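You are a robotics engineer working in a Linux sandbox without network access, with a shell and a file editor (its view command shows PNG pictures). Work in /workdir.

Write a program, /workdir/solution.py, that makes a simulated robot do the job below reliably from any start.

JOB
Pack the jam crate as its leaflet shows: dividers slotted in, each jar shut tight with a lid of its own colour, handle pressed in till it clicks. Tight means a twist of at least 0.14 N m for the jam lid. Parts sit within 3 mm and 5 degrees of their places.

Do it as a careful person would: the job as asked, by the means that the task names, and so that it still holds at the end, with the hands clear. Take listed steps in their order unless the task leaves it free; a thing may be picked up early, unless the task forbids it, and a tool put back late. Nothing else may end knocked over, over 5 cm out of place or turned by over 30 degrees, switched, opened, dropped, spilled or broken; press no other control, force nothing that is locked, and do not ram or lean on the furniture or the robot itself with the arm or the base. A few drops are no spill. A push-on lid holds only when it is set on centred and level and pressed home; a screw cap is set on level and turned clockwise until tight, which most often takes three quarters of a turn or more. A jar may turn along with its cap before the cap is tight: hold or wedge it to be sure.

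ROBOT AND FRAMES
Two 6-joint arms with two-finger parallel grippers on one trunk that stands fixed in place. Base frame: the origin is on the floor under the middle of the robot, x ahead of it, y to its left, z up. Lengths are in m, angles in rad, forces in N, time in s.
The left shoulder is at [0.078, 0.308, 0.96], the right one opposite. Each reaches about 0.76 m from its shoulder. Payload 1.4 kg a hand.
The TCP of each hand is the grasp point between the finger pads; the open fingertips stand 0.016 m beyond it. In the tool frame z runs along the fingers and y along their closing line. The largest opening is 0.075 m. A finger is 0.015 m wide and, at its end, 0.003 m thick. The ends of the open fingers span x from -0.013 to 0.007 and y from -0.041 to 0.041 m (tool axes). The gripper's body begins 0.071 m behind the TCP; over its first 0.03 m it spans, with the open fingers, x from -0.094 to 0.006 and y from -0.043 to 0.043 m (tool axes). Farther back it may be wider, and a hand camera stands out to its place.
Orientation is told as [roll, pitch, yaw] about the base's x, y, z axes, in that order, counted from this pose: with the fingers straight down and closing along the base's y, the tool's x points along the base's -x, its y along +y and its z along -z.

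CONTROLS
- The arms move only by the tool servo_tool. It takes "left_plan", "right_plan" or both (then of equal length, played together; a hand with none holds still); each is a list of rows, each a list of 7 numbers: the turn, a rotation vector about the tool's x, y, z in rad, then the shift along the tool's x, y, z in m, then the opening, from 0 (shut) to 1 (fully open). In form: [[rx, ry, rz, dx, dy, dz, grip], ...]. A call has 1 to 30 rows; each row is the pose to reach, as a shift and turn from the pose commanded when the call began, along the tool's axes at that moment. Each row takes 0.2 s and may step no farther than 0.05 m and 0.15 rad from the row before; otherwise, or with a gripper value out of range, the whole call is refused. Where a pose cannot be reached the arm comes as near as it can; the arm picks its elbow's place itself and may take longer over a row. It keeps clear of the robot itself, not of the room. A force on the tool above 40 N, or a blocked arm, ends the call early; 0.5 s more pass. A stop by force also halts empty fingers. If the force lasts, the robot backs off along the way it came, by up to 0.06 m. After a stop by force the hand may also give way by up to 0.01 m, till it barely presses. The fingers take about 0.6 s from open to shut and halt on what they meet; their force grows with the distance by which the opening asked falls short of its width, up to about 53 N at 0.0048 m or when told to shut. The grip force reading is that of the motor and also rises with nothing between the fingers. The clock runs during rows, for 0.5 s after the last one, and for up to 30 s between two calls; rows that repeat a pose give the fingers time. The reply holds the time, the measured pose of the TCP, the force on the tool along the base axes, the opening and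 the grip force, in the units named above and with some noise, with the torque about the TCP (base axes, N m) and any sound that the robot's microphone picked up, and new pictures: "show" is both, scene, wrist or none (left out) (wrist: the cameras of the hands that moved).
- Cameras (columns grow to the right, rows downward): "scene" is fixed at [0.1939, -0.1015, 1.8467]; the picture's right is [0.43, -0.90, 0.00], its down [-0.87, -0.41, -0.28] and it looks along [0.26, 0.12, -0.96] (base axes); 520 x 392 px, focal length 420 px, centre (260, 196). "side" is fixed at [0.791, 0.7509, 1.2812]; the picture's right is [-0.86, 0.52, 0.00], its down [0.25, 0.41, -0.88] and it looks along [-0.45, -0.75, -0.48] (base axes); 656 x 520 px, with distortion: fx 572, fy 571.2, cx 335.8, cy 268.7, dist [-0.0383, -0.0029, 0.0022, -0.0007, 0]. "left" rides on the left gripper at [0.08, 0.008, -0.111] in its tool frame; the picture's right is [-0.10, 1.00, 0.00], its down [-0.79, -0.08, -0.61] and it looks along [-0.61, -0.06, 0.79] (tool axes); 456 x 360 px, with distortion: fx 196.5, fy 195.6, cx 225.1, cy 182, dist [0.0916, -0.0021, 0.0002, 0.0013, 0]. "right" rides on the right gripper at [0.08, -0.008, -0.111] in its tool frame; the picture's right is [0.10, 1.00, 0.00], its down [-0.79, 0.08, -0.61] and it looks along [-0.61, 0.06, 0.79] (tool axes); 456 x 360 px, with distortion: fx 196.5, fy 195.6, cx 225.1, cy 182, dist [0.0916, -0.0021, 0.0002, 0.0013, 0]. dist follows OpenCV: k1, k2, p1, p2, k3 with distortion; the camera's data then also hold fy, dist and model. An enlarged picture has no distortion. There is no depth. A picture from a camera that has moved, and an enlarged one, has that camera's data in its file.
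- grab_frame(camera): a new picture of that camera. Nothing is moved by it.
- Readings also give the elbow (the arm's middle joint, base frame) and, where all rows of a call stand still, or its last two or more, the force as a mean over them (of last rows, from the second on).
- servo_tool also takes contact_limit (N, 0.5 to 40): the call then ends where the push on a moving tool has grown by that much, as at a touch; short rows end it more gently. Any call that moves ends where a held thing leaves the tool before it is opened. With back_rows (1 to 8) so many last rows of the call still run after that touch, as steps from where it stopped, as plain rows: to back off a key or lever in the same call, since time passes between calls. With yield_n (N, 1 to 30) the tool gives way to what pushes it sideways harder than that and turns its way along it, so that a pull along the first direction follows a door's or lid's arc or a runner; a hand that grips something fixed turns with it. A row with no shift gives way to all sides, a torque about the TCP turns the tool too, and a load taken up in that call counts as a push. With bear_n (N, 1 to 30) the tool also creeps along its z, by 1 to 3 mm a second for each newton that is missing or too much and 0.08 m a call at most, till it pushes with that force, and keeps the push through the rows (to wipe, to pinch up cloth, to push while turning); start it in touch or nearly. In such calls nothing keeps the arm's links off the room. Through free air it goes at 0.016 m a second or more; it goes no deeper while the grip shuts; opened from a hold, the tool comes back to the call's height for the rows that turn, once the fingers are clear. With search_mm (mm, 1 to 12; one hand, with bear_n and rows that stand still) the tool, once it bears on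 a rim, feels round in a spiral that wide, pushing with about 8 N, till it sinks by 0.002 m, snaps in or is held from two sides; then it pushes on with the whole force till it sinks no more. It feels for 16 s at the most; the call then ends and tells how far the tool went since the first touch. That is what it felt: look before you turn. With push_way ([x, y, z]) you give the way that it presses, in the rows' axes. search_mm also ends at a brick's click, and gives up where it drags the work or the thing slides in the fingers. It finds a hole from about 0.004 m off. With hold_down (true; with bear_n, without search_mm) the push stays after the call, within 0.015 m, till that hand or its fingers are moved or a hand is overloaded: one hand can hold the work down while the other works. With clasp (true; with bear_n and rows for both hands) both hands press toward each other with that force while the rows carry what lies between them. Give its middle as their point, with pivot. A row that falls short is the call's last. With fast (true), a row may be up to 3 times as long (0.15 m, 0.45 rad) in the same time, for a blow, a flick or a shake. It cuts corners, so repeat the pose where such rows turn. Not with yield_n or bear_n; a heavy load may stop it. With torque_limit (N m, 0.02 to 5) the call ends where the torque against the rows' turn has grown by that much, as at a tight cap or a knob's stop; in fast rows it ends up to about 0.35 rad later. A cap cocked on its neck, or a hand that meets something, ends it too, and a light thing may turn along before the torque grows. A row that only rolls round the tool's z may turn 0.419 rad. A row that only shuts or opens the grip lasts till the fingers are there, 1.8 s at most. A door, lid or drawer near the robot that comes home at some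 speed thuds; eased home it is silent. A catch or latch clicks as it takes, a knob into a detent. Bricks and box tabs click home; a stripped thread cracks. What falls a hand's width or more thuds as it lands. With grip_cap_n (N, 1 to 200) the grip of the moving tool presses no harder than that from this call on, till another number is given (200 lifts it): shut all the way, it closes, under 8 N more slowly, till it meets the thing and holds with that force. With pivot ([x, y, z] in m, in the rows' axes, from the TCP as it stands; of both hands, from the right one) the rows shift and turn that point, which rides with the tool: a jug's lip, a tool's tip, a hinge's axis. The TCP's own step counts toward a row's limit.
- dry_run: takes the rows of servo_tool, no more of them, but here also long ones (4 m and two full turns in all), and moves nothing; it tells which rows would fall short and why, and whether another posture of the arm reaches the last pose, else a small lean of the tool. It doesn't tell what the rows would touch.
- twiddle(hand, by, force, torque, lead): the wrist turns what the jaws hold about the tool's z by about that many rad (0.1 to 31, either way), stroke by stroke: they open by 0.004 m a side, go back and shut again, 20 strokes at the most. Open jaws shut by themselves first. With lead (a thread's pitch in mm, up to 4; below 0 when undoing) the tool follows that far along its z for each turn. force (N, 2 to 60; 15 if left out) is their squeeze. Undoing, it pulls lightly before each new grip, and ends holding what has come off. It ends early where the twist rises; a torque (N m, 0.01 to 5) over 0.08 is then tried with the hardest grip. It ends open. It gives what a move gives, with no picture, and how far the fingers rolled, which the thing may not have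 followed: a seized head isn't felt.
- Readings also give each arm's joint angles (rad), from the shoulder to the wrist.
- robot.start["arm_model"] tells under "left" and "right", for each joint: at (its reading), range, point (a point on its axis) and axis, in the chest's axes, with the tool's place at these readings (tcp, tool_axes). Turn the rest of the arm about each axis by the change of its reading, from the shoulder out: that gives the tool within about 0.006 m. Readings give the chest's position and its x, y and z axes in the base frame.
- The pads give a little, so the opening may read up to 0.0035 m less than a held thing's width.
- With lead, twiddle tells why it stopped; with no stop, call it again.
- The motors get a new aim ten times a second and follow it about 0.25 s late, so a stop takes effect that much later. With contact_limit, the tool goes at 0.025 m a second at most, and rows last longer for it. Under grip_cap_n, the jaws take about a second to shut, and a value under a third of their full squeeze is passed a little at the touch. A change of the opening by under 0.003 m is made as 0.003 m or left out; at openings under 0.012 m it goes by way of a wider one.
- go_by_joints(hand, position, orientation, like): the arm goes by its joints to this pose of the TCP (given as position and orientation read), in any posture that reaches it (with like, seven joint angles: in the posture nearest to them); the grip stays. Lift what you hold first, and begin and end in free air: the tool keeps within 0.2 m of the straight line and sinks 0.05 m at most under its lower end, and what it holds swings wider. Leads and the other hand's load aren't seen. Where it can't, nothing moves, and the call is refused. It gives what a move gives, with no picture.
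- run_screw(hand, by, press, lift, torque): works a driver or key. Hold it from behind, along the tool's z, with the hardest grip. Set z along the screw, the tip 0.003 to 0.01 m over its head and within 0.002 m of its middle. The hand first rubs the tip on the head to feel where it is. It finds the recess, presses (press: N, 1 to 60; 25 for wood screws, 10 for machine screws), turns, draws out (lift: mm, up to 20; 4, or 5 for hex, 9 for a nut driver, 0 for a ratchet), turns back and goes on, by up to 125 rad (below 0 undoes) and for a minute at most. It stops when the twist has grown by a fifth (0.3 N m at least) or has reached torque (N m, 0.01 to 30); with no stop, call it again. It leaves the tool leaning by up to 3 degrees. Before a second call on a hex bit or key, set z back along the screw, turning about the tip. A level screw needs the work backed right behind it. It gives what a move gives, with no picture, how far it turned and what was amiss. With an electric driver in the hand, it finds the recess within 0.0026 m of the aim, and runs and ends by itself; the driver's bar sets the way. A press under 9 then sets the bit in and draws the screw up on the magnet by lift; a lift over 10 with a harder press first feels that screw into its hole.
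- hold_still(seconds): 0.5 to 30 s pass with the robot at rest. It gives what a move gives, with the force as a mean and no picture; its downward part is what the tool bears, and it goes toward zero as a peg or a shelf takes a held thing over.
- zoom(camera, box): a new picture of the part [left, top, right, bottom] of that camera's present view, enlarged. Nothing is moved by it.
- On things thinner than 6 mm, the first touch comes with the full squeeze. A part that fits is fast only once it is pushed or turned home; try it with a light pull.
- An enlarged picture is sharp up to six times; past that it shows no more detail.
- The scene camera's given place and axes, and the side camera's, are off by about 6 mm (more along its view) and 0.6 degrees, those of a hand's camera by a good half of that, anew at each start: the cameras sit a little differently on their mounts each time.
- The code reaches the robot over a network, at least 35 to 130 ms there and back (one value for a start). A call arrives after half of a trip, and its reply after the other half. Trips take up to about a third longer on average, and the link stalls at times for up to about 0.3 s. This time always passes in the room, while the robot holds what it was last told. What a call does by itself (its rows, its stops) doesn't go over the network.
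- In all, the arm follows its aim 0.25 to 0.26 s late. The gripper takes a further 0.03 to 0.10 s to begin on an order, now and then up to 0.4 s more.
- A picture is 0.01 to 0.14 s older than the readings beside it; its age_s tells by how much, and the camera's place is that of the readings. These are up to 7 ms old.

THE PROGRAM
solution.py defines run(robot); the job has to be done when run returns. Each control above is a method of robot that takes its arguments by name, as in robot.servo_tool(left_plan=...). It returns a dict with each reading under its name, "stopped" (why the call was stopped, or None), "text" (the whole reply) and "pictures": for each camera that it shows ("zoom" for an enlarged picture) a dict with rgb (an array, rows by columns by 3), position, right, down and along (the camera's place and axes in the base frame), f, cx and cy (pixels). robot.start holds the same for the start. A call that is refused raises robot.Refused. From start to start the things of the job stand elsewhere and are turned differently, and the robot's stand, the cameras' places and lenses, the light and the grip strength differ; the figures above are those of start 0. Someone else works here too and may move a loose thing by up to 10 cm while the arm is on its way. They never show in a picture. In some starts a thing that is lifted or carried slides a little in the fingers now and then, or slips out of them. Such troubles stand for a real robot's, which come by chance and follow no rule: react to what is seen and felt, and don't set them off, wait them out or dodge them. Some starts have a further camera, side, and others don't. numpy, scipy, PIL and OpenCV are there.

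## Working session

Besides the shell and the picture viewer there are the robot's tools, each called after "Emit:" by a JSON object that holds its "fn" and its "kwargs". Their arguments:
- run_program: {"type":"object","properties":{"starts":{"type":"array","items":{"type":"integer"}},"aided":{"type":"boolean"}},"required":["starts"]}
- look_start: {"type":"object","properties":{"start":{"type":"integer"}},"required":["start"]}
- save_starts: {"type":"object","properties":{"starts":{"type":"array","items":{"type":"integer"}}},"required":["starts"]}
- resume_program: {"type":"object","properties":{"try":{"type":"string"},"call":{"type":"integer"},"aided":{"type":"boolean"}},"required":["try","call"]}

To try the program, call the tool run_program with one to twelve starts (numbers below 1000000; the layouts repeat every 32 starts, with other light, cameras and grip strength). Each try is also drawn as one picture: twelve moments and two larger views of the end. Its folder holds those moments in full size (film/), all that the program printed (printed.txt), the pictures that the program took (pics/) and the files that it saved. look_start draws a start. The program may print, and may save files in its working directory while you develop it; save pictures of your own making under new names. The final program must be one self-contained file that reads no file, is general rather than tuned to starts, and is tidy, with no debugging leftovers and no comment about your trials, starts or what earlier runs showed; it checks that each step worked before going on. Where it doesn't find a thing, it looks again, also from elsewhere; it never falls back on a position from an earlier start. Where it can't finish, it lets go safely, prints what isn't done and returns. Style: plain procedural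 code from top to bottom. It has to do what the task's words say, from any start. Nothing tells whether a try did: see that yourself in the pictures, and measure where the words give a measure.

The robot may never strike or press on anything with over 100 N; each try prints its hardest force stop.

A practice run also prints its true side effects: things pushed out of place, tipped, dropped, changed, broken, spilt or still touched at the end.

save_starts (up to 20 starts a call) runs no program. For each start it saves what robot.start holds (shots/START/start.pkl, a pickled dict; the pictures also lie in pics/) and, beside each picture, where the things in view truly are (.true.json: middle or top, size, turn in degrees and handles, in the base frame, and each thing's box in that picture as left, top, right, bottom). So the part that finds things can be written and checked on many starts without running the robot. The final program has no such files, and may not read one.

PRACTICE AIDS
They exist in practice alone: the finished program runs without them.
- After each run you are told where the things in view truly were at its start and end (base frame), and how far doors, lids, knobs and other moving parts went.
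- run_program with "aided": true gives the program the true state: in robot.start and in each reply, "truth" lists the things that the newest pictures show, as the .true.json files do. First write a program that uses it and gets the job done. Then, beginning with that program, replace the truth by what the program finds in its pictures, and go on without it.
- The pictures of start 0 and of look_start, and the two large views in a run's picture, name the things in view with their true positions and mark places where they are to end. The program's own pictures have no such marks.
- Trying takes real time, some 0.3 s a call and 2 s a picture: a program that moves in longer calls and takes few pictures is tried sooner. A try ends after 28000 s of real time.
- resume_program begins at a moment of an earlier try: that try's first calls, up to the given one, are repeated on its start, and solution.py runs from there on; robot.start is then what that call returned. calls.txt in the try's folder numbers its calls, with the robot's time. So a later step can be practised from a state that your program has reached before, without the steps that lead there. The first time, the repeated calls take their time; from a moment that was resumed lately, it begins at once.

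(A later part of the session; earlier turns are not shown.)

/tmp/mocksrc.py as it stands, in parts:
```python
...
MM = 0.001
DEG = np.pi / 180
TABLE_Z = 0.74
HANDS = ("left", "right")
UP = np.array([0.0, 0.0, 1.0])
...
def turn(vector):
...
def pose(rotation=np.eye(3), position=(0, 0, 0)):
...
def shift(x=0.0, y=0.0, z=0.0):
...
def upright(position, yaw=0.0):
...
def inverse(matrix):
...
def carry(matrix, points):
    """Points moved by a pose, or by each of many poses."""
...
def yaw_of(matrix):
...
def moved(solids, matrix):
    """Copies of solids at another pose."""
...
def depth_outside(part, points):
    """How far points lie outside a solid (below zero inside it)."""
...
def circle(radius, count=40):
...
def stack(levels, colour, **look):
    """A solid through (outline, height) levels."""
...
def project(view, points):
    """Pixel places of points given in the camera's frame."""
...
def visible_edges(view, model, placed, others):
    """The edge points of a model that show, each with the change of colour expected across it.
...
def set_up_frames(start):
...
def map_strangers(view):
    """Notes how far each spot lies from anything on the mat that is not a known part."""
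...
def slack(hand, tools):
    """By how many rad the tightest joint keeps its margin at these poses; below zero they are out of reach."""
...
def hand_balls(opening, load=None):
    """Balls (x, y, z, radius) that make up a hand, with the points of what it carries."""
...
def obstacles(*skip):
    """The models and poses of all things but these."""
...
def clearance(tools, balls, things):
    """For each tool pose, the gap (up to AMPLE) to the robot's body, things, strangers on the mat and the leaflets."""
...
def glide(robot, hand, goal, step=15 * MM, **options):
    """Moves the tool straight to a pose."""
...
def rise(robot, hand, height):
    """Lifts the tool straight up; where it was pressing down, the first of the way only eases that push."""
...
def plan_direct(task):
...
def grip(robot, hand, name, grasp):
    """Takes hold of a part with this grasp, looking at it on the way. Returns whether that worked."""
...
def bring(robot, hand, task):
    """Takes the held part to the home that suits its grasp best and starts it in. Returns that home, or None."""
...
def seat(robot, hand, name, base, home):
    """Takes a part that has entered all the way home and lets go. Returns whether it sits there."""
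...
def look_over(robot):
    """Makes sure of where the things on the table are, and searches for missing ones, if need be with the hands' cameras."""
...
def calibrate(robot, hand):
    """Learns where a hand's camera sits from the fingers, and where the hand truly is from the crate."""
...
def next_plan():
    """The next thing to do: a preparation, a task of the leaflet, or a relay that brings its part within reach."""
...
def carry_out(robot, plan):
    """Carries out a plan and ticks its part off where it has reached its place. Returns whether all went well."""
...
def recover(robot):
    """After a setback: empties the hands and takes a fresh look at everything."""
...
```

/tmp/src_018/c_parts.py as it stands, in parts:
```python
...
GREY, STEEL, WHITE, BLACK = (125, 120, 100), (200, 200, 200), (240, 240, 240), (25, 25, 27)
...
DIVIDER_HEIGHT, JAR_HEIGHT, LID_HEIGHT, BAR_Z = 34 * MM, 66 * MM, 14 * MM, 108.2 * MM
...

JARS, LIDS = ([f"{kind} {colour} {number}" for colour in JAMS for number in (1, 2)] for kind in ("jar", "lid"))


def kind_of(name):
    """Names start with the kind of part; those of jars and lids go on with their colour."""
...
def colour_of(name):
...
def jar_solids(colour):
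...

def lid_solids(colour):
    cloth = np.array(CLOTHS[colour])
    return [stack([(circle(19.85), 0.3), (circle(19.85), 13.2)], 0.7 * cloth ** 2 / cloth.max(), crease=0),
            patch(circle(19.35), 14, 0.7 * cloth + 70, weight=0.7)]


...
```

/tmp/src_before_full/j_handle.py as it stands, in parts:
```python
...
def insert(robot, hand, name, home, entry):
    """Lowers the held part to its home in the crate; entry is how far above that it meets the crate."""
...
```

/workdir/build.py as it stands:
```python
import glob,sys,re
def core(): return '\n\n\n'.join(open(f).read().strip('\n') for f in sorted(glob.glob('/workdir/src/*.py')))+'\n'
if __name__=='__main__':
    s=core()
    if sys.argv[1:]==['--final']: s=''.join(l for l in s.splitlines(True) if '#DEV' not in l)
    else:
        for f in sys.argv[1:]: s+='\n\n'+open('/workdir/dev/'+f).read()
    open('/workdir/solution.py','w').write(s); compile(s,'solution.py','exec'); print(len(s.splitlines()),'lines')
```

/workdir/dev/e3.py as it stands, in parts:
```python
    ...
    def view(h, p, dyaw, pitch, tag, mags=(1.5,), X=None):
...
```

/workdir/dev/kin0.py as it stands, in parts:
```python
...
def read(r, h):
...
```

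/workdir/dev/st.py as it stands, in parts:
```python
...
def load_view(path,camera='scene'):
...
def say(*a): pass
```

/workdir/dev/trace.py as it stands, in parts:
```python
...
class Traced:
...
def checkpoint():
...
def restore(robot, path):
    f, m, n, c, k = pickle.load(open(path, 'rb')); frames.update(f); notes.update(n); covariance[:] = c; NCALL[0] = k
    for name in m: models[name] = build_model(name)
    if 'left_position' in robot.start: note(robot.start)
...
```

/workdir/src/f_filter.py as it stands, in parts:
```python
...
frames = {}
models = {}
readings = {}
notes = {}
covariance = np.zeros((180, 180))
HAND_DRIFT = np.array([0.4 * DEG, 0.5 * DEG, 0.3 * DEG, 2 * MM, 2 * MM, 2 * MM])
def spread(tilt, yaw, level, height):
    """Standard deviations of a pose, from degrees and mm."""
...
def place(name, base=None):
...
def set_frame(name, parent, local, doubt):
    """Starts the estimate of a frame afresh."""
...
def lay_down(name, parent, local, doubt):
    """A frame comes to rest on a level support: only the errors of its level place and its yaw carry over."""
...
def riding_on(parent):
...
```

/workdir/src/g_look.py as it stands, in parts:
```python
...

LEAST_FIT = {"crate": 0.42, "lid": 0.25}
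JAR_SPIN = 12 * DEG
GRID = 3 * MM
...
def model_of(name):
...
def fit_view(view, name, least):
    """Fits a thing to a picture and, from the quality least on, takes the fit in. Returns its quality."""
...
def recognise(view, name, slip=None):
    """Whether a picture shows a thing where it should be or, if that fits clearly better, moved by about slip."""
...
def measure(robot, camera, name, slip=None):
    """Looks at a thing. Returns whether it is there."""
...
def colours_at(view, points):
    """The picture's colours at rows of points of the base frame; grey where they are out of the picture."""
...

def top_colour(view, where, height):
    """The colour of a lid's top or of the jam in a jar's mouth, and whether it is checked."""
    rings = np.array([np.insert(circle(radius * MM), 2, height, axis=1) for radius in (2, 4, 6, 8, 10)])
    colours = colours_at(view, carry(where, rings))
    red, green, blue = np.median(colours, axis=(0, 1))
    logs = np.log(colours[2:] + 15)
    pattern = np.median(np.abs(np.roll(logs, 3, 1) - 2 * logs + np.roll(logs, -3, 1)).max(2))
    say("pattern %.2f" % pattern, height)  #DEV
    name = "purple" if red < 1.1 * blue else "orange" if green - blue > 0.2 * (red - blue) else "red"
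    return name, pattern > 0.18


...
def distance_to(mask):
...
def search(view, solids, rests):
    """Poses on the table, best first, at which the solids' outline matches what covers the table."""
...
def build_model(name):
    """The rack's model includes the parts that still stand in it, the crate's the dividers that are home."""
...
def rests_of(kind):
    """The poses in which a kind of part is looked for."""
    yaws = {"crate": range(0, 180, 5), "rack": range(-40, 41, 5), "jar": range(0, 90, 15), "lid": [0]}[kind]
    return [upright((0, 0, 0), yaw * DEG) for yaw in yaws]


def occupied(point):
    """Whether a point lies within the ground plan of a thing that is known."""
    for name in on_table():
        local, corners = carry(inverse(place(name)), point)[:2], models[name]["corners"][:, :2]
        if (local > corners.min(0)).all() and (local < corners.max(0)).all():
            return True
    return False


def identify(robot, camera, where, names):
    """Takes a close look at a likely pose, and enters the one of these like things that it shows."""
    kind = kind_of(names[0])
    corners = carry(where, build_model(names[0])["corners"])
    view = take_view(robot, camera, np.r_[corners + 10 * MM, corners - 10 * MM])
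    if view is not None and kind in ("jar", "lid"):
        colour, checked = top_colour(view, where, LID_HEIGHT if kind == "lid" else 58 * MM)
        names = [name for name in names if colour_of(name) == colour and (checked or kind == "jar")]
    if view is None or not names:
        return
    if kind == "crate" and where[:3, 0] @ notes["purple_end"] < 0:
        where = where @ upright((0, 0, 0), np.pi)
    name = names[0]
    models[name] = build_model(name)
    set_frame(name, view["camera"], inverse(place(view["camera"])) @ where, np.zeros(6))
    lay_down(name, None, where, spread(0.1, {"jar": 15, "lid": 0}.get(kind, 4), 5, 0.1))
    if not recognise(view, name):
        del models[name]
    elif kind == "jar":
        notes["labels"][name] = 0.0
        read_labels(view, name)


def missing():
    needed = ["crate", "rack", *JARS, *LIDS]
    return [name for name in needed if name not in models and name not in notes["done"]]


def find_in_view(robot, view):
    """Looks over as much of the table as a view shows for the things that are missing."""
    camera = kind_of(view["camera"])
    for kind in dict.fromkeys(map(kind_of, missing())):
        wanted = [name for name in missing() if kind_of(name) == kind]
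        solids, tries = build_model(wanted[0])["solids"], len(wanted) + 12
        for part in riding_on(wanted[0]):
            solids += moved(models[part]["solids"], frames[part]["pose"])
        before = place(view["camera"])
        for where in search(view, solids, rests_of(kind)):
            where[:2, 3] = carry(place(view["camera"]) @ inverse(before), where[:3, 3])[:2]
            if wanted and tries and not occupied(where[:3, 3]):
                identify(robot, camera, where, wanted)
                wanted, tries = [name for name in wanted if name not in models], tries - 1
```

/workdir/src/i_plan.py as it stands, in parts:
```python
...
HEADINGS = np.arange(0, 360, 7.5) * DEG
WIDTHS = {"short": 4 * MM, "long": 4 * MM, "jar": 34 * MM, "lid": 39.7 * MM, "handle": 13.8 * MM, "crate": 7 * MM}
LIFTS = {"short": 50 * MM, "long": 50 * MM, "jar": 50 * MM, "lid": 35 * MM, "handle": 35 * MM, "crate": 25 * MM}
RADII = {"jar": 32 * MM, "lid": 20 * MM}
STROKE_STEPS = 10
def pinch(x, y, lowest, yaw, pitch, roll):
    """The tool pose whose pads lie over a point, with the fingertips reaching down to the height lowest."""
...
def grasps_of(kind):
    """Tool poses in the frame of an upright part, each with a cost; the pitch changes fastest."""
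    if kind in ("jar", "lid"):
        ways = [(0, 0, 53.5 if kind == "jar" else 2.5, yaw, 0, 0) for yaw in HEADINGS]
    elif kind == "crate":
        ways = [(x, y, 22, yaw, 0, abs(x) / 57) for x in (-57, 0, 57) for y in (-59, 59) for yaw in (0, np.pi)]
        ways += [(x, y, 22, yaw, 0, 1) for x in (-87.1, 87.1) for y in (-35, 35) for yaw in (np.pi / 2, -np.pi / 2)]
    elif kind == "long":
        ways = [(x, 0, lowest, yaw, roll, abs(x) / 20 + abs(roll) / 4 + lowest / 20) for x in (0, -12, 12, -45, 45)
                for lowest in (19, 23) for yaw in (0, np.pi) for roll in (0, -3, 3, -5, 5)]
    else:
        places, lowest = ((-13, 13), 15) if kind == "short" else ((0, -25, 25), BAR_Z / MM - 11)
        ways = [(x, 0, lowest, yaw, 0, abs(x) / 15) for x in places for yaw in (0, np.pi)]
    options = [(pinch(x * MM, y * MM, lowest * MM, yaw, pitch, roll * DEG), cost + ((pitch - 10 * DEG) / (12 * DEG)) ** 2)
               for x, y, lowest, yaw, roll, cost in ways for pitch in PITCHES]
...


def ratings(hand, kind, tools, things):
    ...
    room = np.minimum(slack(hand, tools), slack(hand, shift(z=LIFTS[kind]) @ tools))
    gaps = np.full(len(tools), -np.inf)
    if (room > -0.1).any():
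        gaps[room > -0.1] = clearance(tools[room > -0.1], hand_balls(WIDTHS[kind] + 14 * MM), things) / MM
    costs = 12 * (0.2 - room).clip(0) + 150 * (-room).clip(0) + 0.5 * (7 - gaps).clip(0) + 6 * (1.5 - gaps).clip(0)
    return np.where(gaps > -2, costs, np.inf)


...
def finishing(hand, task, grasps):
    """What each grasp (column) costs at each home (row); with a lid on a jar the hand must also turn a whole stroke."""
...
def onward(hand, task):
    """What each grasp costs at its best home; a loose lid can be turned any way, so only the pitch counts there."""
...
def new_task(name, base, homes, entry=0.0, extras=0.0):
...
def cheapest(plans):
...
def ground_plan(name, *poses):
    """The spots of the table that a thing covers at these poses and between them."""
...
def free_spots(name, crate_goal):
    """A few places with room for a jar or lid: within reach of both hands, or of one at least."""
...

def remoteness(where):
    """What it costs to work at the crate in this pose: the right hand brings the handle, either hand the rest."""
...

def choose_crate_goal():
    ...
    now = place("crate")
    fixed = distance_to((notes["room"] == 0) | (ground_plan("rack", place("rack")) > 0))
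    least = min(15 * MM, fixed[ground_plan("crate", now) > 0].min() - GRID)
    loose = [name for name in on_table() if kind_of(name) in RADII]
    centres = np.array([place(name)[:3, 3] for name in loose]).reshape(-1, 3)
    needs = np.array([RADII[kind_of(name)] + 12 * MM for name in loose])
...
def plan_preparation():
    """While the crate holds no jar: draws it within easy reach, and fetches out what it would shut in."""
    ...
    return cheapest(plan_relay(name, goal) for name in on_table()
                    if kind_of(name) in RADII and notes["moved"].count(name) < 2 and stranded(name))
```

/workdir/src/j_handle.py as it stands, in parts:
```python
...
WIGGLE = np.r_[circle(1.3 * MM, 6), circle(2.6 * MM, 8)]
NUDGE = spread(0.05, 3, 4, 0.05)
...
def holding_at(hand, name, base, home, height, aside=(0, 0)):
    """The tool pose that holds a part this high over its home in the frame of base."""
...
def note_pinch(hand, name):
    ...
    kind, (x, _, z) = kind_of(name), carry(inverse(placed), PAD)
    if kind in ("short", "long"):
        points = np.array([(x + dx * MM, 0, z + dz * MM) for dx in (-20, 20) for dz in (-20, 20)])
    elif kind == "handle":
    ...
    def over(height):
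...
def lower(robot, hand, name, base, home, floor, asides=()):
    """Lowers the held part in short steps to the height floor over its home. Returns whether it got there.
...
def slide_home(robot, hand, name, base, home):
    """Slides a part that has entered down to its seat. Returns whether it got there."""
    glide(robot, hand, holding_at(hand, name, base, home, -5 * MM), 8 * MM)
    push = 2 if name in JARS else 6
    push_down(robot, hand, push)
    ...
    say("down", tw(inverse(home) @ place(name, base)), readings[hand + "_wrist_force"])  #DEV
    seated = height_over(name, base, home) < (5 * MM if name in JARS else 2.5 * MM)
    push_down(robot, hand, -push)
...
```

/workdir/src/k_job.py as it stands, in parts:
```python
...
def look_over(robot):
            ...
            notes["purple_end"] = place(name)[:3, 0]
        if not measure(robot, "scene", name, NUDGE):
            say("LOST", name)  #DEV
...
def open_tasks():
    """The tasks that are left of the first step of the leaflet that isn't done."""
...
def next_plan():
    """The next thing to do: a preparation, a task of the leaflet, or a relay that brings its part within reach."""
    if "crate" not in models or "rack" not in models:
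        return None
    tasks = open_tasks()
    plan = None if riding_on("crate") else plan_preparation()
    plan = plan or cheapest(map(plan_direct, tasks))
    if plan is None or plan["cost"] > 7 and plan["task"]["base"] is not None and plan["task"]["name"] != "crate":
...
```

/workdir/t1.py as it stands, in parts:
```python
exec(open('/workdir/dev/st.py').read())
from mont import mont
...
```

View /workdir/v/m.png

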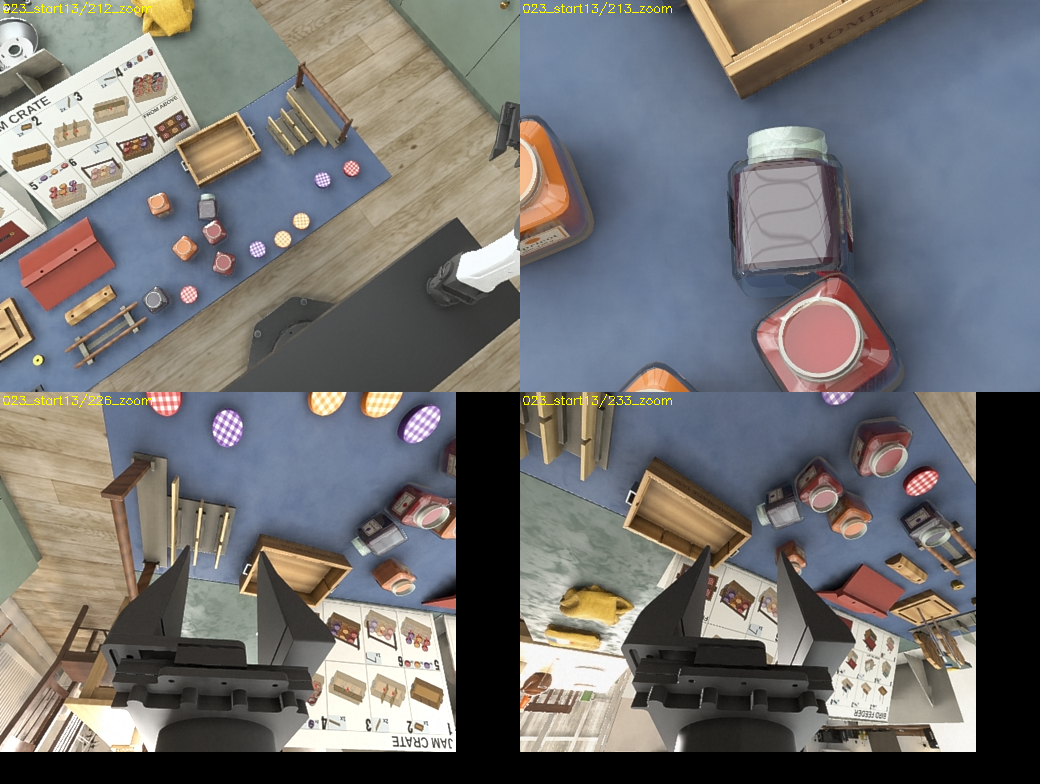

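```bash
cd /workdir && mkdir -p bak && cp -r src bak/src_023 && python3 - <<'E'
import re
def sub(f,a,b,n=1):
    p='/workdir/src/'+f; s=open(p).read(); assert s.count(a)>=1,(f,a); assert n==0 or s.count(a)==n,(f,a,s.count(a)); open(p,'w').write(s.replace(a,b))
# parts
sub('c_parts.py','''def lid_solids(colour):''','''def leaning(angle):
    """The pose of a jar that is tilted toward +x over the edge of its bottom."""
    return pose(turn([0, angle, 0]), 24.9 * MM * np.sin(angle) * UP)


LYING = shift(x=-30 * MM) @ leaning(90 * DEG)


def tipped_solids(colour):
    """A jar that lies on its side with its mouth toward +x."""
    jam, _, glass, body = jar_solids(colour)[:4]
    neck = stack([(circle(16.9), 52), (circle(16.9), 66)], STEEL, crease=0, spacing=3 * MM)
    return moved([dict(jam, weight=2 * jam["weight"]), glass, body, neck], LYING)


def lid_solids(colour):''')
sub('c_parts.py','''    if kind in ("jar", "lid"):
        return (jar_solids if kind == "jar" else lid_solids)(colour_of(name))
''','''    if kind in ("jar", "tipped", "lid"):
        return {"jar": jar_solids, "tipped": tipped_solids, "lid": lid_solids}[kind](colour_of(name))
''')
sub('c_parts.py','''for kind in ("jar", "lid"))
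''','''for kind in ("jar", "lid"))
TIPPED = {name: name.replace("jar", "tipped") for name in JARS}
''')
sub('f_filter.py','np.zeros((180, 180))','np.zeros((6 * 34, 6 * 34))')
# look
sub('g_look.py','''def top_colour(view, where, height):
    """The colour of a lid's top or of the jam in a jar's mouth, and whether it is checked."""
    rings = np.array([np.insert(circle(radius * MM), 2, height, axis=1) for radius in (2, 4, 6, 8, 10)])
    colours = colours_at(view, carry(where, rings))
    red, green, blue = np.median(colours, axis=(0, 1))
    logs = np.log(colours[2:] + 15)
    pattern = np.median(np.abs(np.roll(logs, 3, 1) - 2 * logs + np.roll(logs, -3, 1)).max(2))
    say("pattern %.2f" % pattern, height)  #DEV
    name = "purple" if red < 1.1 * blue else "orange" if green - blue > 0.2 * (red - blue) else "red"
    return name, pattern > 0.18
''','''def ring_colours(view, where, radii, heights):
    """The picture's colours along level rings (mm) round the axis of a pose."""
    rings = [np.insert(circle(radius), 2, height, axis=1) for radius in radii for height in heights]
    return colours_at(view, carry(where, np.array(rings) * MM))


def colour_seen(view, where, kind):
    """The colour of a lid or of the jam in a jar, by its most vivid places: glare pales the rest."""
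    colours = ring_colours(view, where, range(4, 17, 3), (2, 8, 14) if kind == "lid" else (30, 44, 58))
    vivid = np.ptp(colours, axis=2)
    red, green, blue = np.median(colours[vivid >= np.percentile(vivid, 70)], axis=0)
    return "purple" if red < 1.13 * blue else "orange" if np.arctan2(green - blue, red - green) > 20 * DEG else "red"


def is_checked(view, where):
    """Whether the checked pattern of a lid's top shows at this pose."""
    logs = np.log(ring_colours(view, where, (6, 8, 10), [LID_HEIGHT / MM]) + 15)
    pattern = np.median(np.abs(np.roll(logs, 3, 1) - 2 * logs + np.roll(logs, -3, 1)).max(2))
    say("pattern %.2f" % pattern)  #DEV
    return pattern > 0.12
''')
sub('g_look.py','''"jar": range(0, 90, 15), "lid": [0]}[kind]''','''"jar": range(0, 90, 15),
            "tipped": range(0, 360, 15), "lid": [0]}[kind]''')
sub('g_look.py','''    """Whether a point lies within the ground plan of a thing that is known."""
    for name in on_table():
        local, corners = carry(inverse(place(name)), point)[:2], models[name]["corners"][:, :2]
        if (local > corners.min(0)).all() and (local < corners.max(0)).all():
            return True
    return False
''','''    """Whether a point of the table lies under a thing that is known."""
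    return any(depth_outside(part, carry(inverse(place(name)), point[None] + 3 * MM * UP))[0] < 5 * MM
               for name in on_table() for part in models[name]["solids"])


def suppose(view, name, where):
    """Enters a thing at a rough pose on the table. Returns how well the view agrees."""
    models[name] = build_model(name)
    set_frame(name, view["camera"], inverse(place(view["camera"])) @ where, np.zeros(6))
    lay_down(name, None, where, spread(0.1, {"jar": 15, "tipped": 12, "lid": 0}.get(kind_of(name), 4), 5, 0.1))
    return fit_view(view, name, np.inf)
''')
sub('g_look.py','''        colour, checked = top_colour(view, where, LID_HEIGHT if kind == "lid" else 58 * MM)
        names = [name for name in names if colour_of(name) == colour and (checked or kind == "jar")]
    if view is None or not names:
        return
    if kind == "crate" and where[:3, 0] @ notes["purple_end"] < 0:
        where = where @ upright((0, 0, 0), np.pi)
    name = names[0]
    models[name] = build_model(name)
    set_frame(name, view["camera"], inverse(place(view["camera"])) @ where, np.zeros(6))
    lay_down(name, None, where, spread(0.1, {"jar": 15, "lid": 0}.get(kind, 4), 5, 0.1))
    if not recognise(view, name):
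''','''        names = [name for name in names if colour_of(name) == colour_seen(view, where, kind)]
    if view is None or not names or kind == "lid" and not is_checked(view, where):
        return
    name, reversed_pose = names[0], where @ upright((0, 0, 0), np.pi)
    if kind == "crate" and where[:3, 0] @ notes["purple_end"] < 0:
        where = reversed_pose
    if kind == "tipped" and suppose(view, name, reversed_pose) > suppose(view, name, where):
        where = reversed_pose
    suppose(view, name, where)
    if not recognise(view, name):
''')
sub('g_look.py','''    needed = ["crate", "rack", *JARS, *LIDS]
    return [name for name in needed if name not in models and name not in notes["done"]]
''','''    """The things to search for; a jar that was known and is gone may have tipped over."""
    names = [name for name in ("crate", "rack", *JARS, *LIDS)
             if name not in models and name not in notes["done"] and TIPPED.get(name) not in models]
    return names + [TIPPED[name] for name in names if name in JARS and name in frames]
''')
sub('g_look.py','''    for kind in dict.fromkeys(map(kind_of, missing())):
        wanted = [name for name in missing() if kind_of(name) == kind]
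''','''    for kind in ("crate", "rack", "jar", "lid", "tipped"):
        wanted = [name for name in missing() if kind_of(name) == kind]
        if not wanted:
            continue
''')
sub('g_look.py','LEAST_FIT = {"crate": 0.42, "lid": 0.25}','LEAST_FIT = {"crate": 0.42, "lid": 0.25}')
# plan
sub('i_plan.py','''"handle": 13.8 * MM, "crate": 7 * MM}''','''"handle": 13.8 * MM, "crate": 7 * MM,
          "tipped": 50 * MM}''')
sub('i_plan.py','''"handle": 35 * MM, "crate": 25 * MM}''','''"handle": 35 * MM, "crate": 25 * MM,
         "tipped": 50 * MM}''')
sub('i_plan.py','RADII = {"jar": 32 * MM, "lid": 20 * MM}','RADII = {"jar": 32 * MM, "lid": 20 * MM, "tipped": 42 * MM}')
sub('i_plan.py','''    """Tool poses in the frame of an upright part, each with a cost; the pitch changes fastest."""
    if kind in ("jar", "lid"):''','''    """Tool poses in the frame of a part, each with a cost; the pitch changes fastest."""
    if kind == "tipped":
        grasps = [pinch(x * MM, 0, 14 * MM, yaw, pitch * DEG, 0) for x in (-8, 6) for yaw in (0, np.pi) for pitch in range(-50, 51, 10)]
        return np.array(grasps), np.zeros(len(grasps))
    if kind in ("jar", "lid"):''')
sub('i_plan.py','''    gaps = np.full(len(tools), -np.inf)
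    if (room > -0.1).any():
        gaps[room > -0.1] = clearance(tools[room > -0.1], hand_balls(WIDTHS[kind] + 14 * MM), things) / MM
''','''    gaps, near, balls = np.full(len(tools), -np.inf), room > -0.1, hand_balls(WIDTHS[kind] + 14 * MM)
    if near.any():
        behind_tips = balls[balls[:, 2] < 0]
        over_table = (carry(tools[near], behind_tips[:, :3])[..., 2] - behind_tips[:, 3]).min(1) - TABLE_Z
        gaps[near] = np.minimum(clearance(tools[near], balls, things), over_table) / MM
''')
sub('i_plan.py','''def remoteness(where):''','''def plan_righting(name):
    """The best way to stand a tipped jar up (a slight lean rights itself), or first to lay it where a hand can."""
    grasps = grasps_of("tipped")[0]
    spots = [upright(spot, yaw) for spot in free_spots(name, place("crate")) for yaw in HEADINGS[::2]]
    if not spots:
        return None
    homes = [spot @ leaning(lean * DEG) @ inverse(LYING) for spot in spots for lean in (0, 10, 20)]
    standing, lying = new_task(name, None, homes, extras=(0, 1, 4) * len(spots)), new_task(name, None, spots)
    later = np.min([(finishing(hand, lying, grasps) + onward(hand, standing)).min(1) for hand in HANDS], axis=0)
    lying["extras"] = later + 5 + 4 * notes["moved"].count(name)
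    return cheapest(map(plan_direct, (standing, lying)))


def remoteness(where):''')
sub('i_plan.py','''    fixed = distance_to((notes["room"] == 0) | (ground_plan("rack", place("rack")) > 0))
    least = min(15 * MM, fixed[ground_plan("crate", now) > 0].min() - GRID)
    loose = [name for name in on_table() if kind_of(name) in RADII]
''','''    loose = [name for name in on_table() if name in JARS + LIDS]
    staying = [ground_plan(name, place(name)) for name in on_table() if name not in ["crate", *loose]]
    fixed = distance_to(np.any([notes["room"] == 0, *staying], axis=0))
    least = min(15 * MM, fixed[ground_plan("crate", now) > 0].min() - GRID)
''')
sub('i_plan.py','if kind_of(name) in RADII and notes','if name in JARS + LIDS and notes')
# handle
sub('j_handle.py','''    if kind in ("short", "long"):
        points = np.array([(x + dx * MM, 0, z + dz * MM) for dx in (-20, 20) for dz in (-20, 20)])''','''    if kind in ("short", "long", "tipped"):
        points = np.array([(x + dx * MM, 0, z + dz * MM) for dx in (-20, 20) for dz in (-5, 5)])''')
sub('j_handle.py','''    glide(robot, hand, holding_at(hand, name, base, home, -5 * MM), 8 * MM)
    push = 2''','''    if base == "crate" and name not in JARS and not lower(robot, hand, name, base, home, 9 * MM, WIGGLE):
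        return False
    glide(robot, hand, holding_at(hand, name, base, home, -5 * MM), 8 * MM)
    push = 2''')
sub('j_handle.py','(5 * MM if name in JARS else 2.5 * MM)','5.5 * MM')
# job
sub('k_job.py','''        if not measure(robot, "scene", name, NUDGE):''','''        if kind_of(name) == "tipped" or not measure(robot, "scene", name, NUDGE):''')
sub('k_job.py','''    """The next thing to do: a preparation, a task of the leaflet, or a relay that brings its part within reach."""''',
'''    """The next thing to do: right a jar, prepare, do a task of the leaflet, or bring its part within reach."""''')
sub('k_job.py','''    tasks = open_tasks()
    plan = None if riding_on("crate") else plan_preparation()
''','''    righting = cheapest(plan_righting(name) for name in on_table() if kind_of(name) == "tipped")
    if righting:
        return righting
    tasks = open_tasks()
    plan = None if riding_on("crate") else plan_preparation()
''')
E
cat > /tmp/t6.py <<'E'
import sys,time; sys.path.insert(0,'/workdir/dev')
from st import *
import st
def load(path):
    f, m, n, c, k = pickle.load(open(path, 'rb'))
    for t in (frames,models,notes): t.clear()
    frames.update(f); notes.update(n); covariance[:]=0; covariance[:len(c),:len(c)] = c
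    for name in m: models[name] = build_model(name)
    for h in HANDS: readings[h+'_grip_width']=notes[h+' opening']
R='/workdir/runs/023_start13/'
load(R+'state0234.pkl'); print(missing())
v=load_view(R+'pics/212_zoom'); name='tipped purple 2'
t=time.time(); P=search(v,build_model(name)['solids'],rests_of('tipped')); print(time.time()-t)
P=[p for p in P if not occupied(p[:3,3])]
for p in P[:8]: print(p[:2,3],yaw_of(p)/DEG)
v2=load_view(R+'pics/213_zoom')
w=min(P,key=lambda p:np.linalg.norm(p[:2,3]-(.524,.014)))
for q in (w@upright((0,0,0),np.pi),w): print(suppose(v2,name,q))
print(fit_view(v2,name,.3), place(name)[:3,3], yaw_of(place(name))/DEG)
def draw(v,name,out):
    Pp=place(name,v['camera']); m=models[name]
    i,cue,ww=visible_edges(v,m,Pp,[(model_of(o),place(o,v['camera'])) for o in models if o!=name]); im=cv2.resize(v['image'][:,:,::-1].astype(np.uint8),None,fx=1.5,fy=1.5,interpolation=cv2.INTER_CUBIC)
    for u,c in zip(project(v,carry(Pp,m['point'][i])),cue.any(1)): cv2.circle(im,(int(((u[0]+.5)*1.5-.5)*16),int(((u[1]+.5)*1.5-.5)*16)),14,(0,255,0) if c else (255,0,255),-1,cv2.LINE_AA,4)
    cv2.imwrite(out,im)
draw(v2,name,'/workdir/v/m.png')
t=time.time(); pl=plan_righting(name); print(time.time()-t); print(pl['hand'],pl['cost'],len(pl['task']['homes']),pl['grasp'])
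E
python3 /tmp/t6.py
```

```text
['jar purple 2', 'tipped purple 2']
1.5390279293060303
[0.516 0.023] -30.00000000000003
[0.474 0.35 ] -75.00000000000003
[0.474 0.38 ] -90.00000000000001
[0.396 0.317] 105.0
[0.645 0.311] 75.0
[0.549 0.308] 105.0
[0.549 0.38 ] -90.00000000000001
[0.633 0.389] 180.0
0.334277476638279
0.42887969754785527
0.4283958324430515 [0.513 0.02  0.74 ] -29.40191009242623
1.3575499057769775Traceback (most recent call last):
  File "/tmp/t6.py", line 26, in <module>
    t=time.time(); pl=plan_righting(name); print(time.time()-t); print(pl['hand'],pl['cost'],len(pl['task']['homes']),pl['grasp'])
                                                                       ~~^^^^^^^^
TypeError: 'NoneType' object is not subscriptable
```

View /workdir/v/m.png

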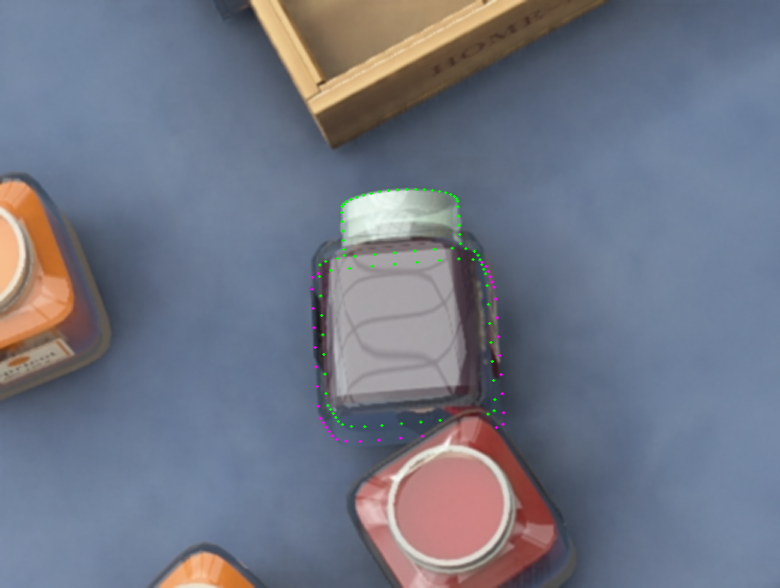

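```bash
cd /workdir && cat >> /tmp/t6.py <<'E'
E
sed -i 's/^t=time.time(); pl=plan_righting.*$//' /tmp/t6.py; cat > /tmp/t7.py <<'E'
exec(open('/tmp/t6.py').read())
g=grasps_of('tipped')[0]
np.set_printoptions(precision=2,linewidth=220)
for h in HANDS:
    T=place(name)@g
    print(h,'slack',np.minimum(slack(h,T),slack(h,shift(z=.05)@T)).reshape(4,-1))
print(clearance(T,hand_balls(.064),obstacles(name)).reshape(4,-1)/MM)
room=notes['room']; notes['room']=room*0+1
print(clearance(T,hand_balls(.064),obstacles(name)).reshape(4,-1)/MM)
E
python3 /tmp/t7.py | tail -17
```

```text
0.4283958324430515 [0.513 0.02  0.74 ] -29.40191009242623
left slack [[-2.42 -2.12 -1.81 -1.48 -1.14 -0.79 -0.45  0.38  0.74  0.91  0.71]
 [-1.1  -1.1  -1.1  -1.09 -1.09 -1.1  -1.1  -1.1  -1.15 -1.5  -1.83]
 [-2.58 -2.27 -1.96 -1.62 -1.26 -0.9  -0.55  0.23  0.64  0.93  0.78]
 [-1.11 -1.1  -1.1  -1.1  -1.1  -1.1  -1.1  -1.1  -1.28 -1.63 -1.97]]
right slack [[-1.75 -1.53 -1.33 -1.14 -0.96 -0.79 -0.64 -0.5  -0.09  0.16  0.31]
 [ 0.15  0.14  0.12  0.09 -0.14 -0.5  -0.65 -0.81 -0.99 -1.19 -1.41]
 [-1.84 -1.61 -1.41 -1.22 -1.03 -0.85 -0.69 -0.54 -0.2   0.12  0.3 ]
 [ 0.11  0.11  0.09  0.06 -0.28 -0.54 -0.7  -0.87 -1.06 -1.27 -1.49]]
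[[ -6.61  -5.17  -3.    -3.    -3.    -3.    -3.    -3.    -3.    -4.77 -13.89]
 [-27.43 -25.66 -12.11  -5.44  -3.    -3.    -3.    -3.    -3.    -3.    -3.  ]
 [ -6.27  -3.57  -3.    -3.    -3.    -3.    -3.    -3.    -3.    -8.13 -20.51]
 [-15.55 -14.06  -3.06  -3.    -3.    -3.    -3.    -3.    -3.    -3.    -3.  ]]
[[ -6.61  -5.17  -0.69   9.64  15.    15.    14.84  11.42   2.39  -4.77 -13.89]
 [-27.43 -25.66 -12.11  -5.44  -0.7    4.26   8.45  11.69  15.    15.    12.95]
 [ -6.27  -3.57  -2.41   9.59  14.91  15.    15.    15.     2.38  -8.13 -20.51]
 [-15.55 -14.06  -3.06  -1.46   4.21   8.3   15.    15.    15.    15.    12.95]]
```

```bash
cd /workdir && python3 - <<'E'
def sub(f,a,b,n=1):
    p='/workdir/src/'+f; s=open(p).read(); assert s.count(a)==n,(f,a,s.count(a)); open(p,'w').write(s.replace(a,b))
sub('c_parts.py','''    jam, _, glass, body = jar_solids(colour)[:4]
    neck = stack([(circle(16.9), 52), (circle(16.9), 66)], STEEL, crease=0, spacing=3 * MM)
    return moved([dict(jam, weight=2 * jam["weight"]), glass, body, neck], LYING)
''','''    jam, _, glass, body = jar_solids(colour)[:4]
    neck = stack([(circle(16.9), 45), (circle(16.9), 66)], STEEL, crease=0, spacing=3 * MM)
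    return moved([jam, glass, body, neck], LYING)
''')
s=open('/workdir/dev/trace.py').read().replace("covariance[:] = c; NCALL","covariance[:] = 0; covariance[:len(c), :len(c)] = c; NCALL"); open('/workdir/dev/trace.py','w').write(s)
s=open('/workdir/dev/st.py').read().replace("covariance[:] = c\n","covariance[:] = 0; covariance[:len(c), :len(c)] = c\n"); open('/workdir/dev/st.py','w').write(s)
E
cat > /tmp/t7.py <<'E'
exec(open('/tmp/t6.py').read())
map_strangers(v)
t=time.time(); pl=plan_righting(name); print(time.time()-t); print(pl['hand'],pl['cost'],len(pl['task']['homes']),pl['grasp'])
E
python3 /tmp/t7.py | tail -9
cat > dev/e15.py <<'E'
def lay(robot, jar, rng):
    name = TIPPED[jar]; where = place(jar); plans = []
    del models[jar]; models[name] = build_model(name)
    spots = free_spots(name, place('crate')) if set_frame(name, None, where @ inverse(LYING), spread(.1, 1, 1, .1)) is None else 0
    for attempt in range(12):
        task = new_task(name, None, [upright(spots[rng.integers(len(spots))], rng.uniform(0, 6.28))])
        for k in range(4):
            frames[name]['pose'] = where @ upright((0, 0, 0), k * np.pi / 2) @ inverse(LYING)
            p = plan_direct(task)
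            if p and p['cost'] < 12: plans.append((p, frames[name]['pose']))
        if plans: break
    if not plans:
        del models[name]; models[jar] = build_model(jar); return False
    p, T = min(plans, key=lambda x: x[0]['cost'])
    del models[name]; models[jar] = build_model(jar)
    g = inverse(where) @ T @ p['grasp']; hand = p['hand']
    WIDTHS['jar'] = 0.05; notes['labels'][jar] = 5
    ok = grip(robot, hand, jar, g); WIDTHS['jar'] = 0.034
    if not ok: return False
    models[name] = build_model(name); set_frame(name, hand, place(jar, hand) @ inverse(where) @ T, spread(1, 1, 1, 1)); del models[jar]
    rise(robot, hand, .025); home = bring(robot, hand, p['task'])
    ok = home is not None and seat(robot, hand, name, None, home)
    print('laid', jar, ok, place(name)[:2, 3] / MM, yaw_of(place(name)) / DEG)
    return True
def run(robot):
    robot = Traced(robot)
    set_up_frames(robot.start); look_over(robot)
    for hand in HANDS: calibrate(robot, hand)
    rng = np.random.default_rng(int(place('crate')[0, 3] * 1e4)); count = 0
    for jar in rng.permutation(JARS):
        jar = str(jar)
        if count == 3 or jar not in models or not lay(robot, jar, rng): continue
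        count += 1; recover(robot)
        for k in range(4):
            names = [n for n in on_table() if kind_of(n) == 'tipped']
            if not names: break
            plan = next_plan(); checkpoint()
            if plan['task']['name'] not in names: print('no plan'); break
            ok = carry_out(robot, plan); print('  plan', names, plan['hand'], '%.1f' % plan['cost'], len(plan['task']['homes']), ok)
            if not ok: recover(robot)
        print('  missing', missing(), [n for n in on_table() if kind_of(n) == 'tipped'])
    checkpoint()
E
python3 build.py trace.py e15.py && python3 dev/mock.py - 3 2>&1 | tail -5
```

```text
[0.633 0.389] 180.0
0.2390044015704241
0.5248029763701803
0.5247539398666358 [0.513 0.02  0.74 ] -29.45199774868517
1.2804925441741943
left 5.0 216 [[-0.94   0.     0.342 -0.012]
 [ 0.     1.     0.     0.   ]
 [-0.342  0.    -0.94   0.031]
 [ 0.     0.     0.     1.   ]]
1910 lines
The crate is packed.
start 3 sim 921 s real 13 s
```

Emit:
{"fn": "run_program", "kwargs": {"starts": [35,45,40]}}

```text
start 35: the program ran to its end; ended at 166 s after 151 calls; force stops 0; side effects: none; picture: runs/024_start35/film.png
truly, at the start (base frame, m): jam crate middle [0.605, 0.025, 0.76], turned 79.0 degrees; short divider middle [0.561, -0.138, 0.763], turned 10.0 degrees; short divider middle [0.568, -0.177, 0.763], turned 10.0 degrees; long divider middle [0.574, -0.217, 0.763], turned 10.0 degrees; strawberry jam jar middle [0.367, 0.112, 0.773], turned -35.0 degrees; strawberry jam jar middle [0.589, 0.321, 0.773], turned 74.0 degrees; apricot jam jar middle [0.563, 0.179, 0.773], turned -94.0 degrees; apricot jam jar middle [0.407, 0.316, 0.773], turned 138.0 degrees; damson jam jar middle [0.636, 0.223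, 0.773], turned 2.0 degrees; damson jam jar middle [0.491, 0.261, 0.773], turned 24.0 degrees; jam lid middle [0.45, -0.02, 0.747], turned -106.0 degrees; jam lid middle [0.403, -0.254, 0.747], turned 9.0 degrees; jam lid middle [0.454, 0.101, 0.747], turned -123.0 degrees; jam lid middle [0.4, -0.107, 0.747], turned 160.0 degrees; jam lid middle [0.395, -0.18, 0.747], turned -32.0 degrees; jam lid middle [0.383, -0.03, 0.747], turned 111.0 degrees
truly, at the end (base frame, m): jam crate middle [0.605, 0.025, 0.76], turned 79.0 degrees; short divider middle [0.561, -0.138, 0.763], turned 10.0 degrees; short divider middle [0.568, -0.177, 0.763], turned 10.0 degrees; long divider middle [0.574, -0.217, 0.763], turned 10.0 degrees; strawberry jam jar middle [0.378, 0.054, 0.773], turned 166.0 degrees; strawberry jam jar middle [0.589, 0.321, 0.773], turned 74.0 degrees; apricot jam jar middle [0.563, 0.179, 0.773], turned -94.0 degrees; apricot jam jar middle [0.407, 0.316, 0.773], turned 138.0 degrees; damson jam jar middle [0.636, 0.223, 0.773], turned 2.0 degrees; damson jam jar middle [0.491, 0.261, 0.773], turned 24.0 degrees; jam lid middle [0.45, -0.02, 0.747], turned -106.0 degrees; jam lid middle [0.403, -0.254, 0.747], turned 9.0 degrees; jam lid middle [0.454, 0.101, 0.747], turned -123.0 degrees; jam lid middle [0.4, -0.107, 0.747], turned 160.0 degrees; jam lid middle [0.395, -0.18, 0.747], turned -32.0 degrees; jam lid middle [0.383, -0.03, 0.747], turned 111.0 degrees
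laid jar red 1 True [381.6 111.9] 135.30488496331506
  plan ['tipped red 1'] left 0.9 648 False
  missing [] []

start 45: the program ran to its end; ended at 86 s after 64 calls; force stops 0; side effects: none; picture: runs/024_start45/film.png
truly, at the start (base frame, m): jam crate middle [0.625, -0.09, 0.76], turned 92.0 degrees; short divider middle [0.579, -0.248, 0.763], turned 0.0 degrees; short divider middle [0.579, -0.288, 0.763], turned 0.0 degrees; long divider middle [0.579, -0.328, 0.763], turned 0.0 degrees; strawberry jam jar middle [0.479, 0.004, 0.773], turned 24.0 degrees; strawberry jam jar middle [0.387, 0.057, 0.773], turned -139.0 degrees; apricot jam jar middle [0.469, 0.113, 0.773], turned 13.0 degrees; apricot jam jar middle [0.598, 0.108, 0.773], turned -102.0 degrees; damson jam jar middle [0.407, 0.232, 0.773], turned 4.0 degrees; damson jam jar middle [0.517, -0.086, 0.773], turned 177.0 degrees; jam lid middle [0.377, 0.166, 0.747], turned 1.0 degrees; jam lid middle [0.405, -0.347, 0.747], turned -77.0 degrees; jam lid middle [0.357, -0.094, 0.747], turned -81.0 degrees; jam lid middle [0.469, -0.161, 0.747], turned -30.0 degrees; jam lid middle [0.423, -0.267, 0.747], turned 162.0 degrees; jam lid middle [0.426, -0.095, 0.747], turned 80.0 degrees
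truly, at the end (base frame, m): jam crate middle [0.634, -0.083, 0.76], turned 95.0 degrees; short divider middle [0.579, -0.248, 0.763], turned 0.0 degrees; short divider middle [0.579, -0.288, 0.763], turned 0.0 degrees; long divider middle [0.579, -0.328, 0.763], turned 0.0 degrees; strawberry jam jar middle [0.479, 0.004, 0.773], turned 24.0 degrees; strawberry jam jar middle [0.387, 0.057, 0.773], turned -139.0 degrees; apricot jam jar middle [0.522, 0.07, 0.773], turned 7.0 degrees; apricot jam jar middle [0.598, 0.108, 0.773], turned -102.0 degrees; damson jam jar middle [0.407, 0.232, 0.773], turned 4.0 degrees; damson jam jar middle [0.516, -0.088, 0.773], turned 171.0 degrees; jam lid middle [0.377, 0.166, 0.747], turned 1.0 degrees; jam lid middle [0.405, -0.347, 0.747], turned -77.0 degrees; jam lid middle [0.357, -0.094, 0.747], turned -81.0 degrees; jam lid middle [0.469, -0.161, 0.747], turned -30.0 degrees; jam lid middle [0.423, -0.267, 0.747], turned 162.0 degrees; jam lid middle [0.426, -0.095, 0.747], turned 80.0 degrees

start 40: the program ran to its end; ended at 153 s after 144 calls; force stops 0; side effects: none; picture: runs/024_start40/film.png
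truly, at the start (base frame, m): jam crate middle [0.545, -0.096, 0.76], turned -91.0 degrees; short divider middle [0.538, -0.246, 0.763], turned -2.0 degrees; short divider middle [0.537, -0.286, 0.763], turned -2.0 degrees; long divider middle [0.536, -0.326, 0.763], turned -2.0 degrees; strawberry jam jar middle [0.41, 0.088, 0.773], turned -56.0 degrees; strawberry jam jar middle [0.564, 0.228, 0.773], turned -102.0 degrees; apricot jam jar middle [0.662, -0.155, 0.773], turned -5.0 degrees; apricot jam jar middle [0.482, 0.191, 0.773], turned 92.0 degrees; damson jam jar middle [0.568, 0.082, 0.773], turned 146.0 degrees; damson jam jar middle [0.35, 0.199, 0.773], turned 171.0 degrees; jam lid middle [0.383, -0.076, 0.747], turned -92.0 degrees; jam lid middle [0.365, -0.349, 0.747], turned 60.0 degrees; jam lid middle [0.42, -0.14, 0.747], turned 1.0 degrees; jam lid middle [0.341, -0.181, 0.747], turned -47.0 degrees; jam lid middle [0.387, -0.279, 0.747], turned 165.0 degrees; jam lid middle [0.374, 0.01, 0.747], turned -91.0 degrees
truly, at the end (base frame, m): jam crate middle [0.545, -0.096, 0.76], turned -91.0 degrees; short divider middle [0.538, -0.246, 0.763], turned -2.0 degrees; short divider middle [0.537, -0.286, 0.763], turned -2.0 degrees; long divider middle [0.536, -0.326, 0.763], turned -2.0 degrees; strawberry jam jar middle [0.34, 0.096, 0.773], turned -30.0 degrees; strawberry jam jar middle [0.564, 0.228, 0.773], turned -102.0 degrees; apricot jam jar middle [0.662, -0.155, 0.773], turned -5.0 degrees; apricot jam jar middle [0.482, 0.191, 0.773], turned 92.0 degrees; damson jam jar middle [0.568, 0.082, 0.773], turned 146.0 degrees; damson jam jar middle [0.35, 0.199, 0.773], turned 171.0 degrees; jam lid middle [0.383, -0.076, 0.747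], turned -92.0 degrees; jam lid middle [0.365, -0.349, 0.747], turned 60.0 degrees; jam lid middle [0.42, -0.14, 0.747], turned 1.0 degrees; jam lid middle [0.341, -0.181, 0.747], turned -47.0 degrees; jam lid middle [0.387, -0.279, 0.747], turned 165.0 degrees; jam lid middle [0.374, 0.011, 0.747], turned -91.0 degrees
laid jar red 1 True [405.7  90.7] 139.15697740029137
  plan ['tipped red 1'] left 0.2 648 False
  missing [] []
```

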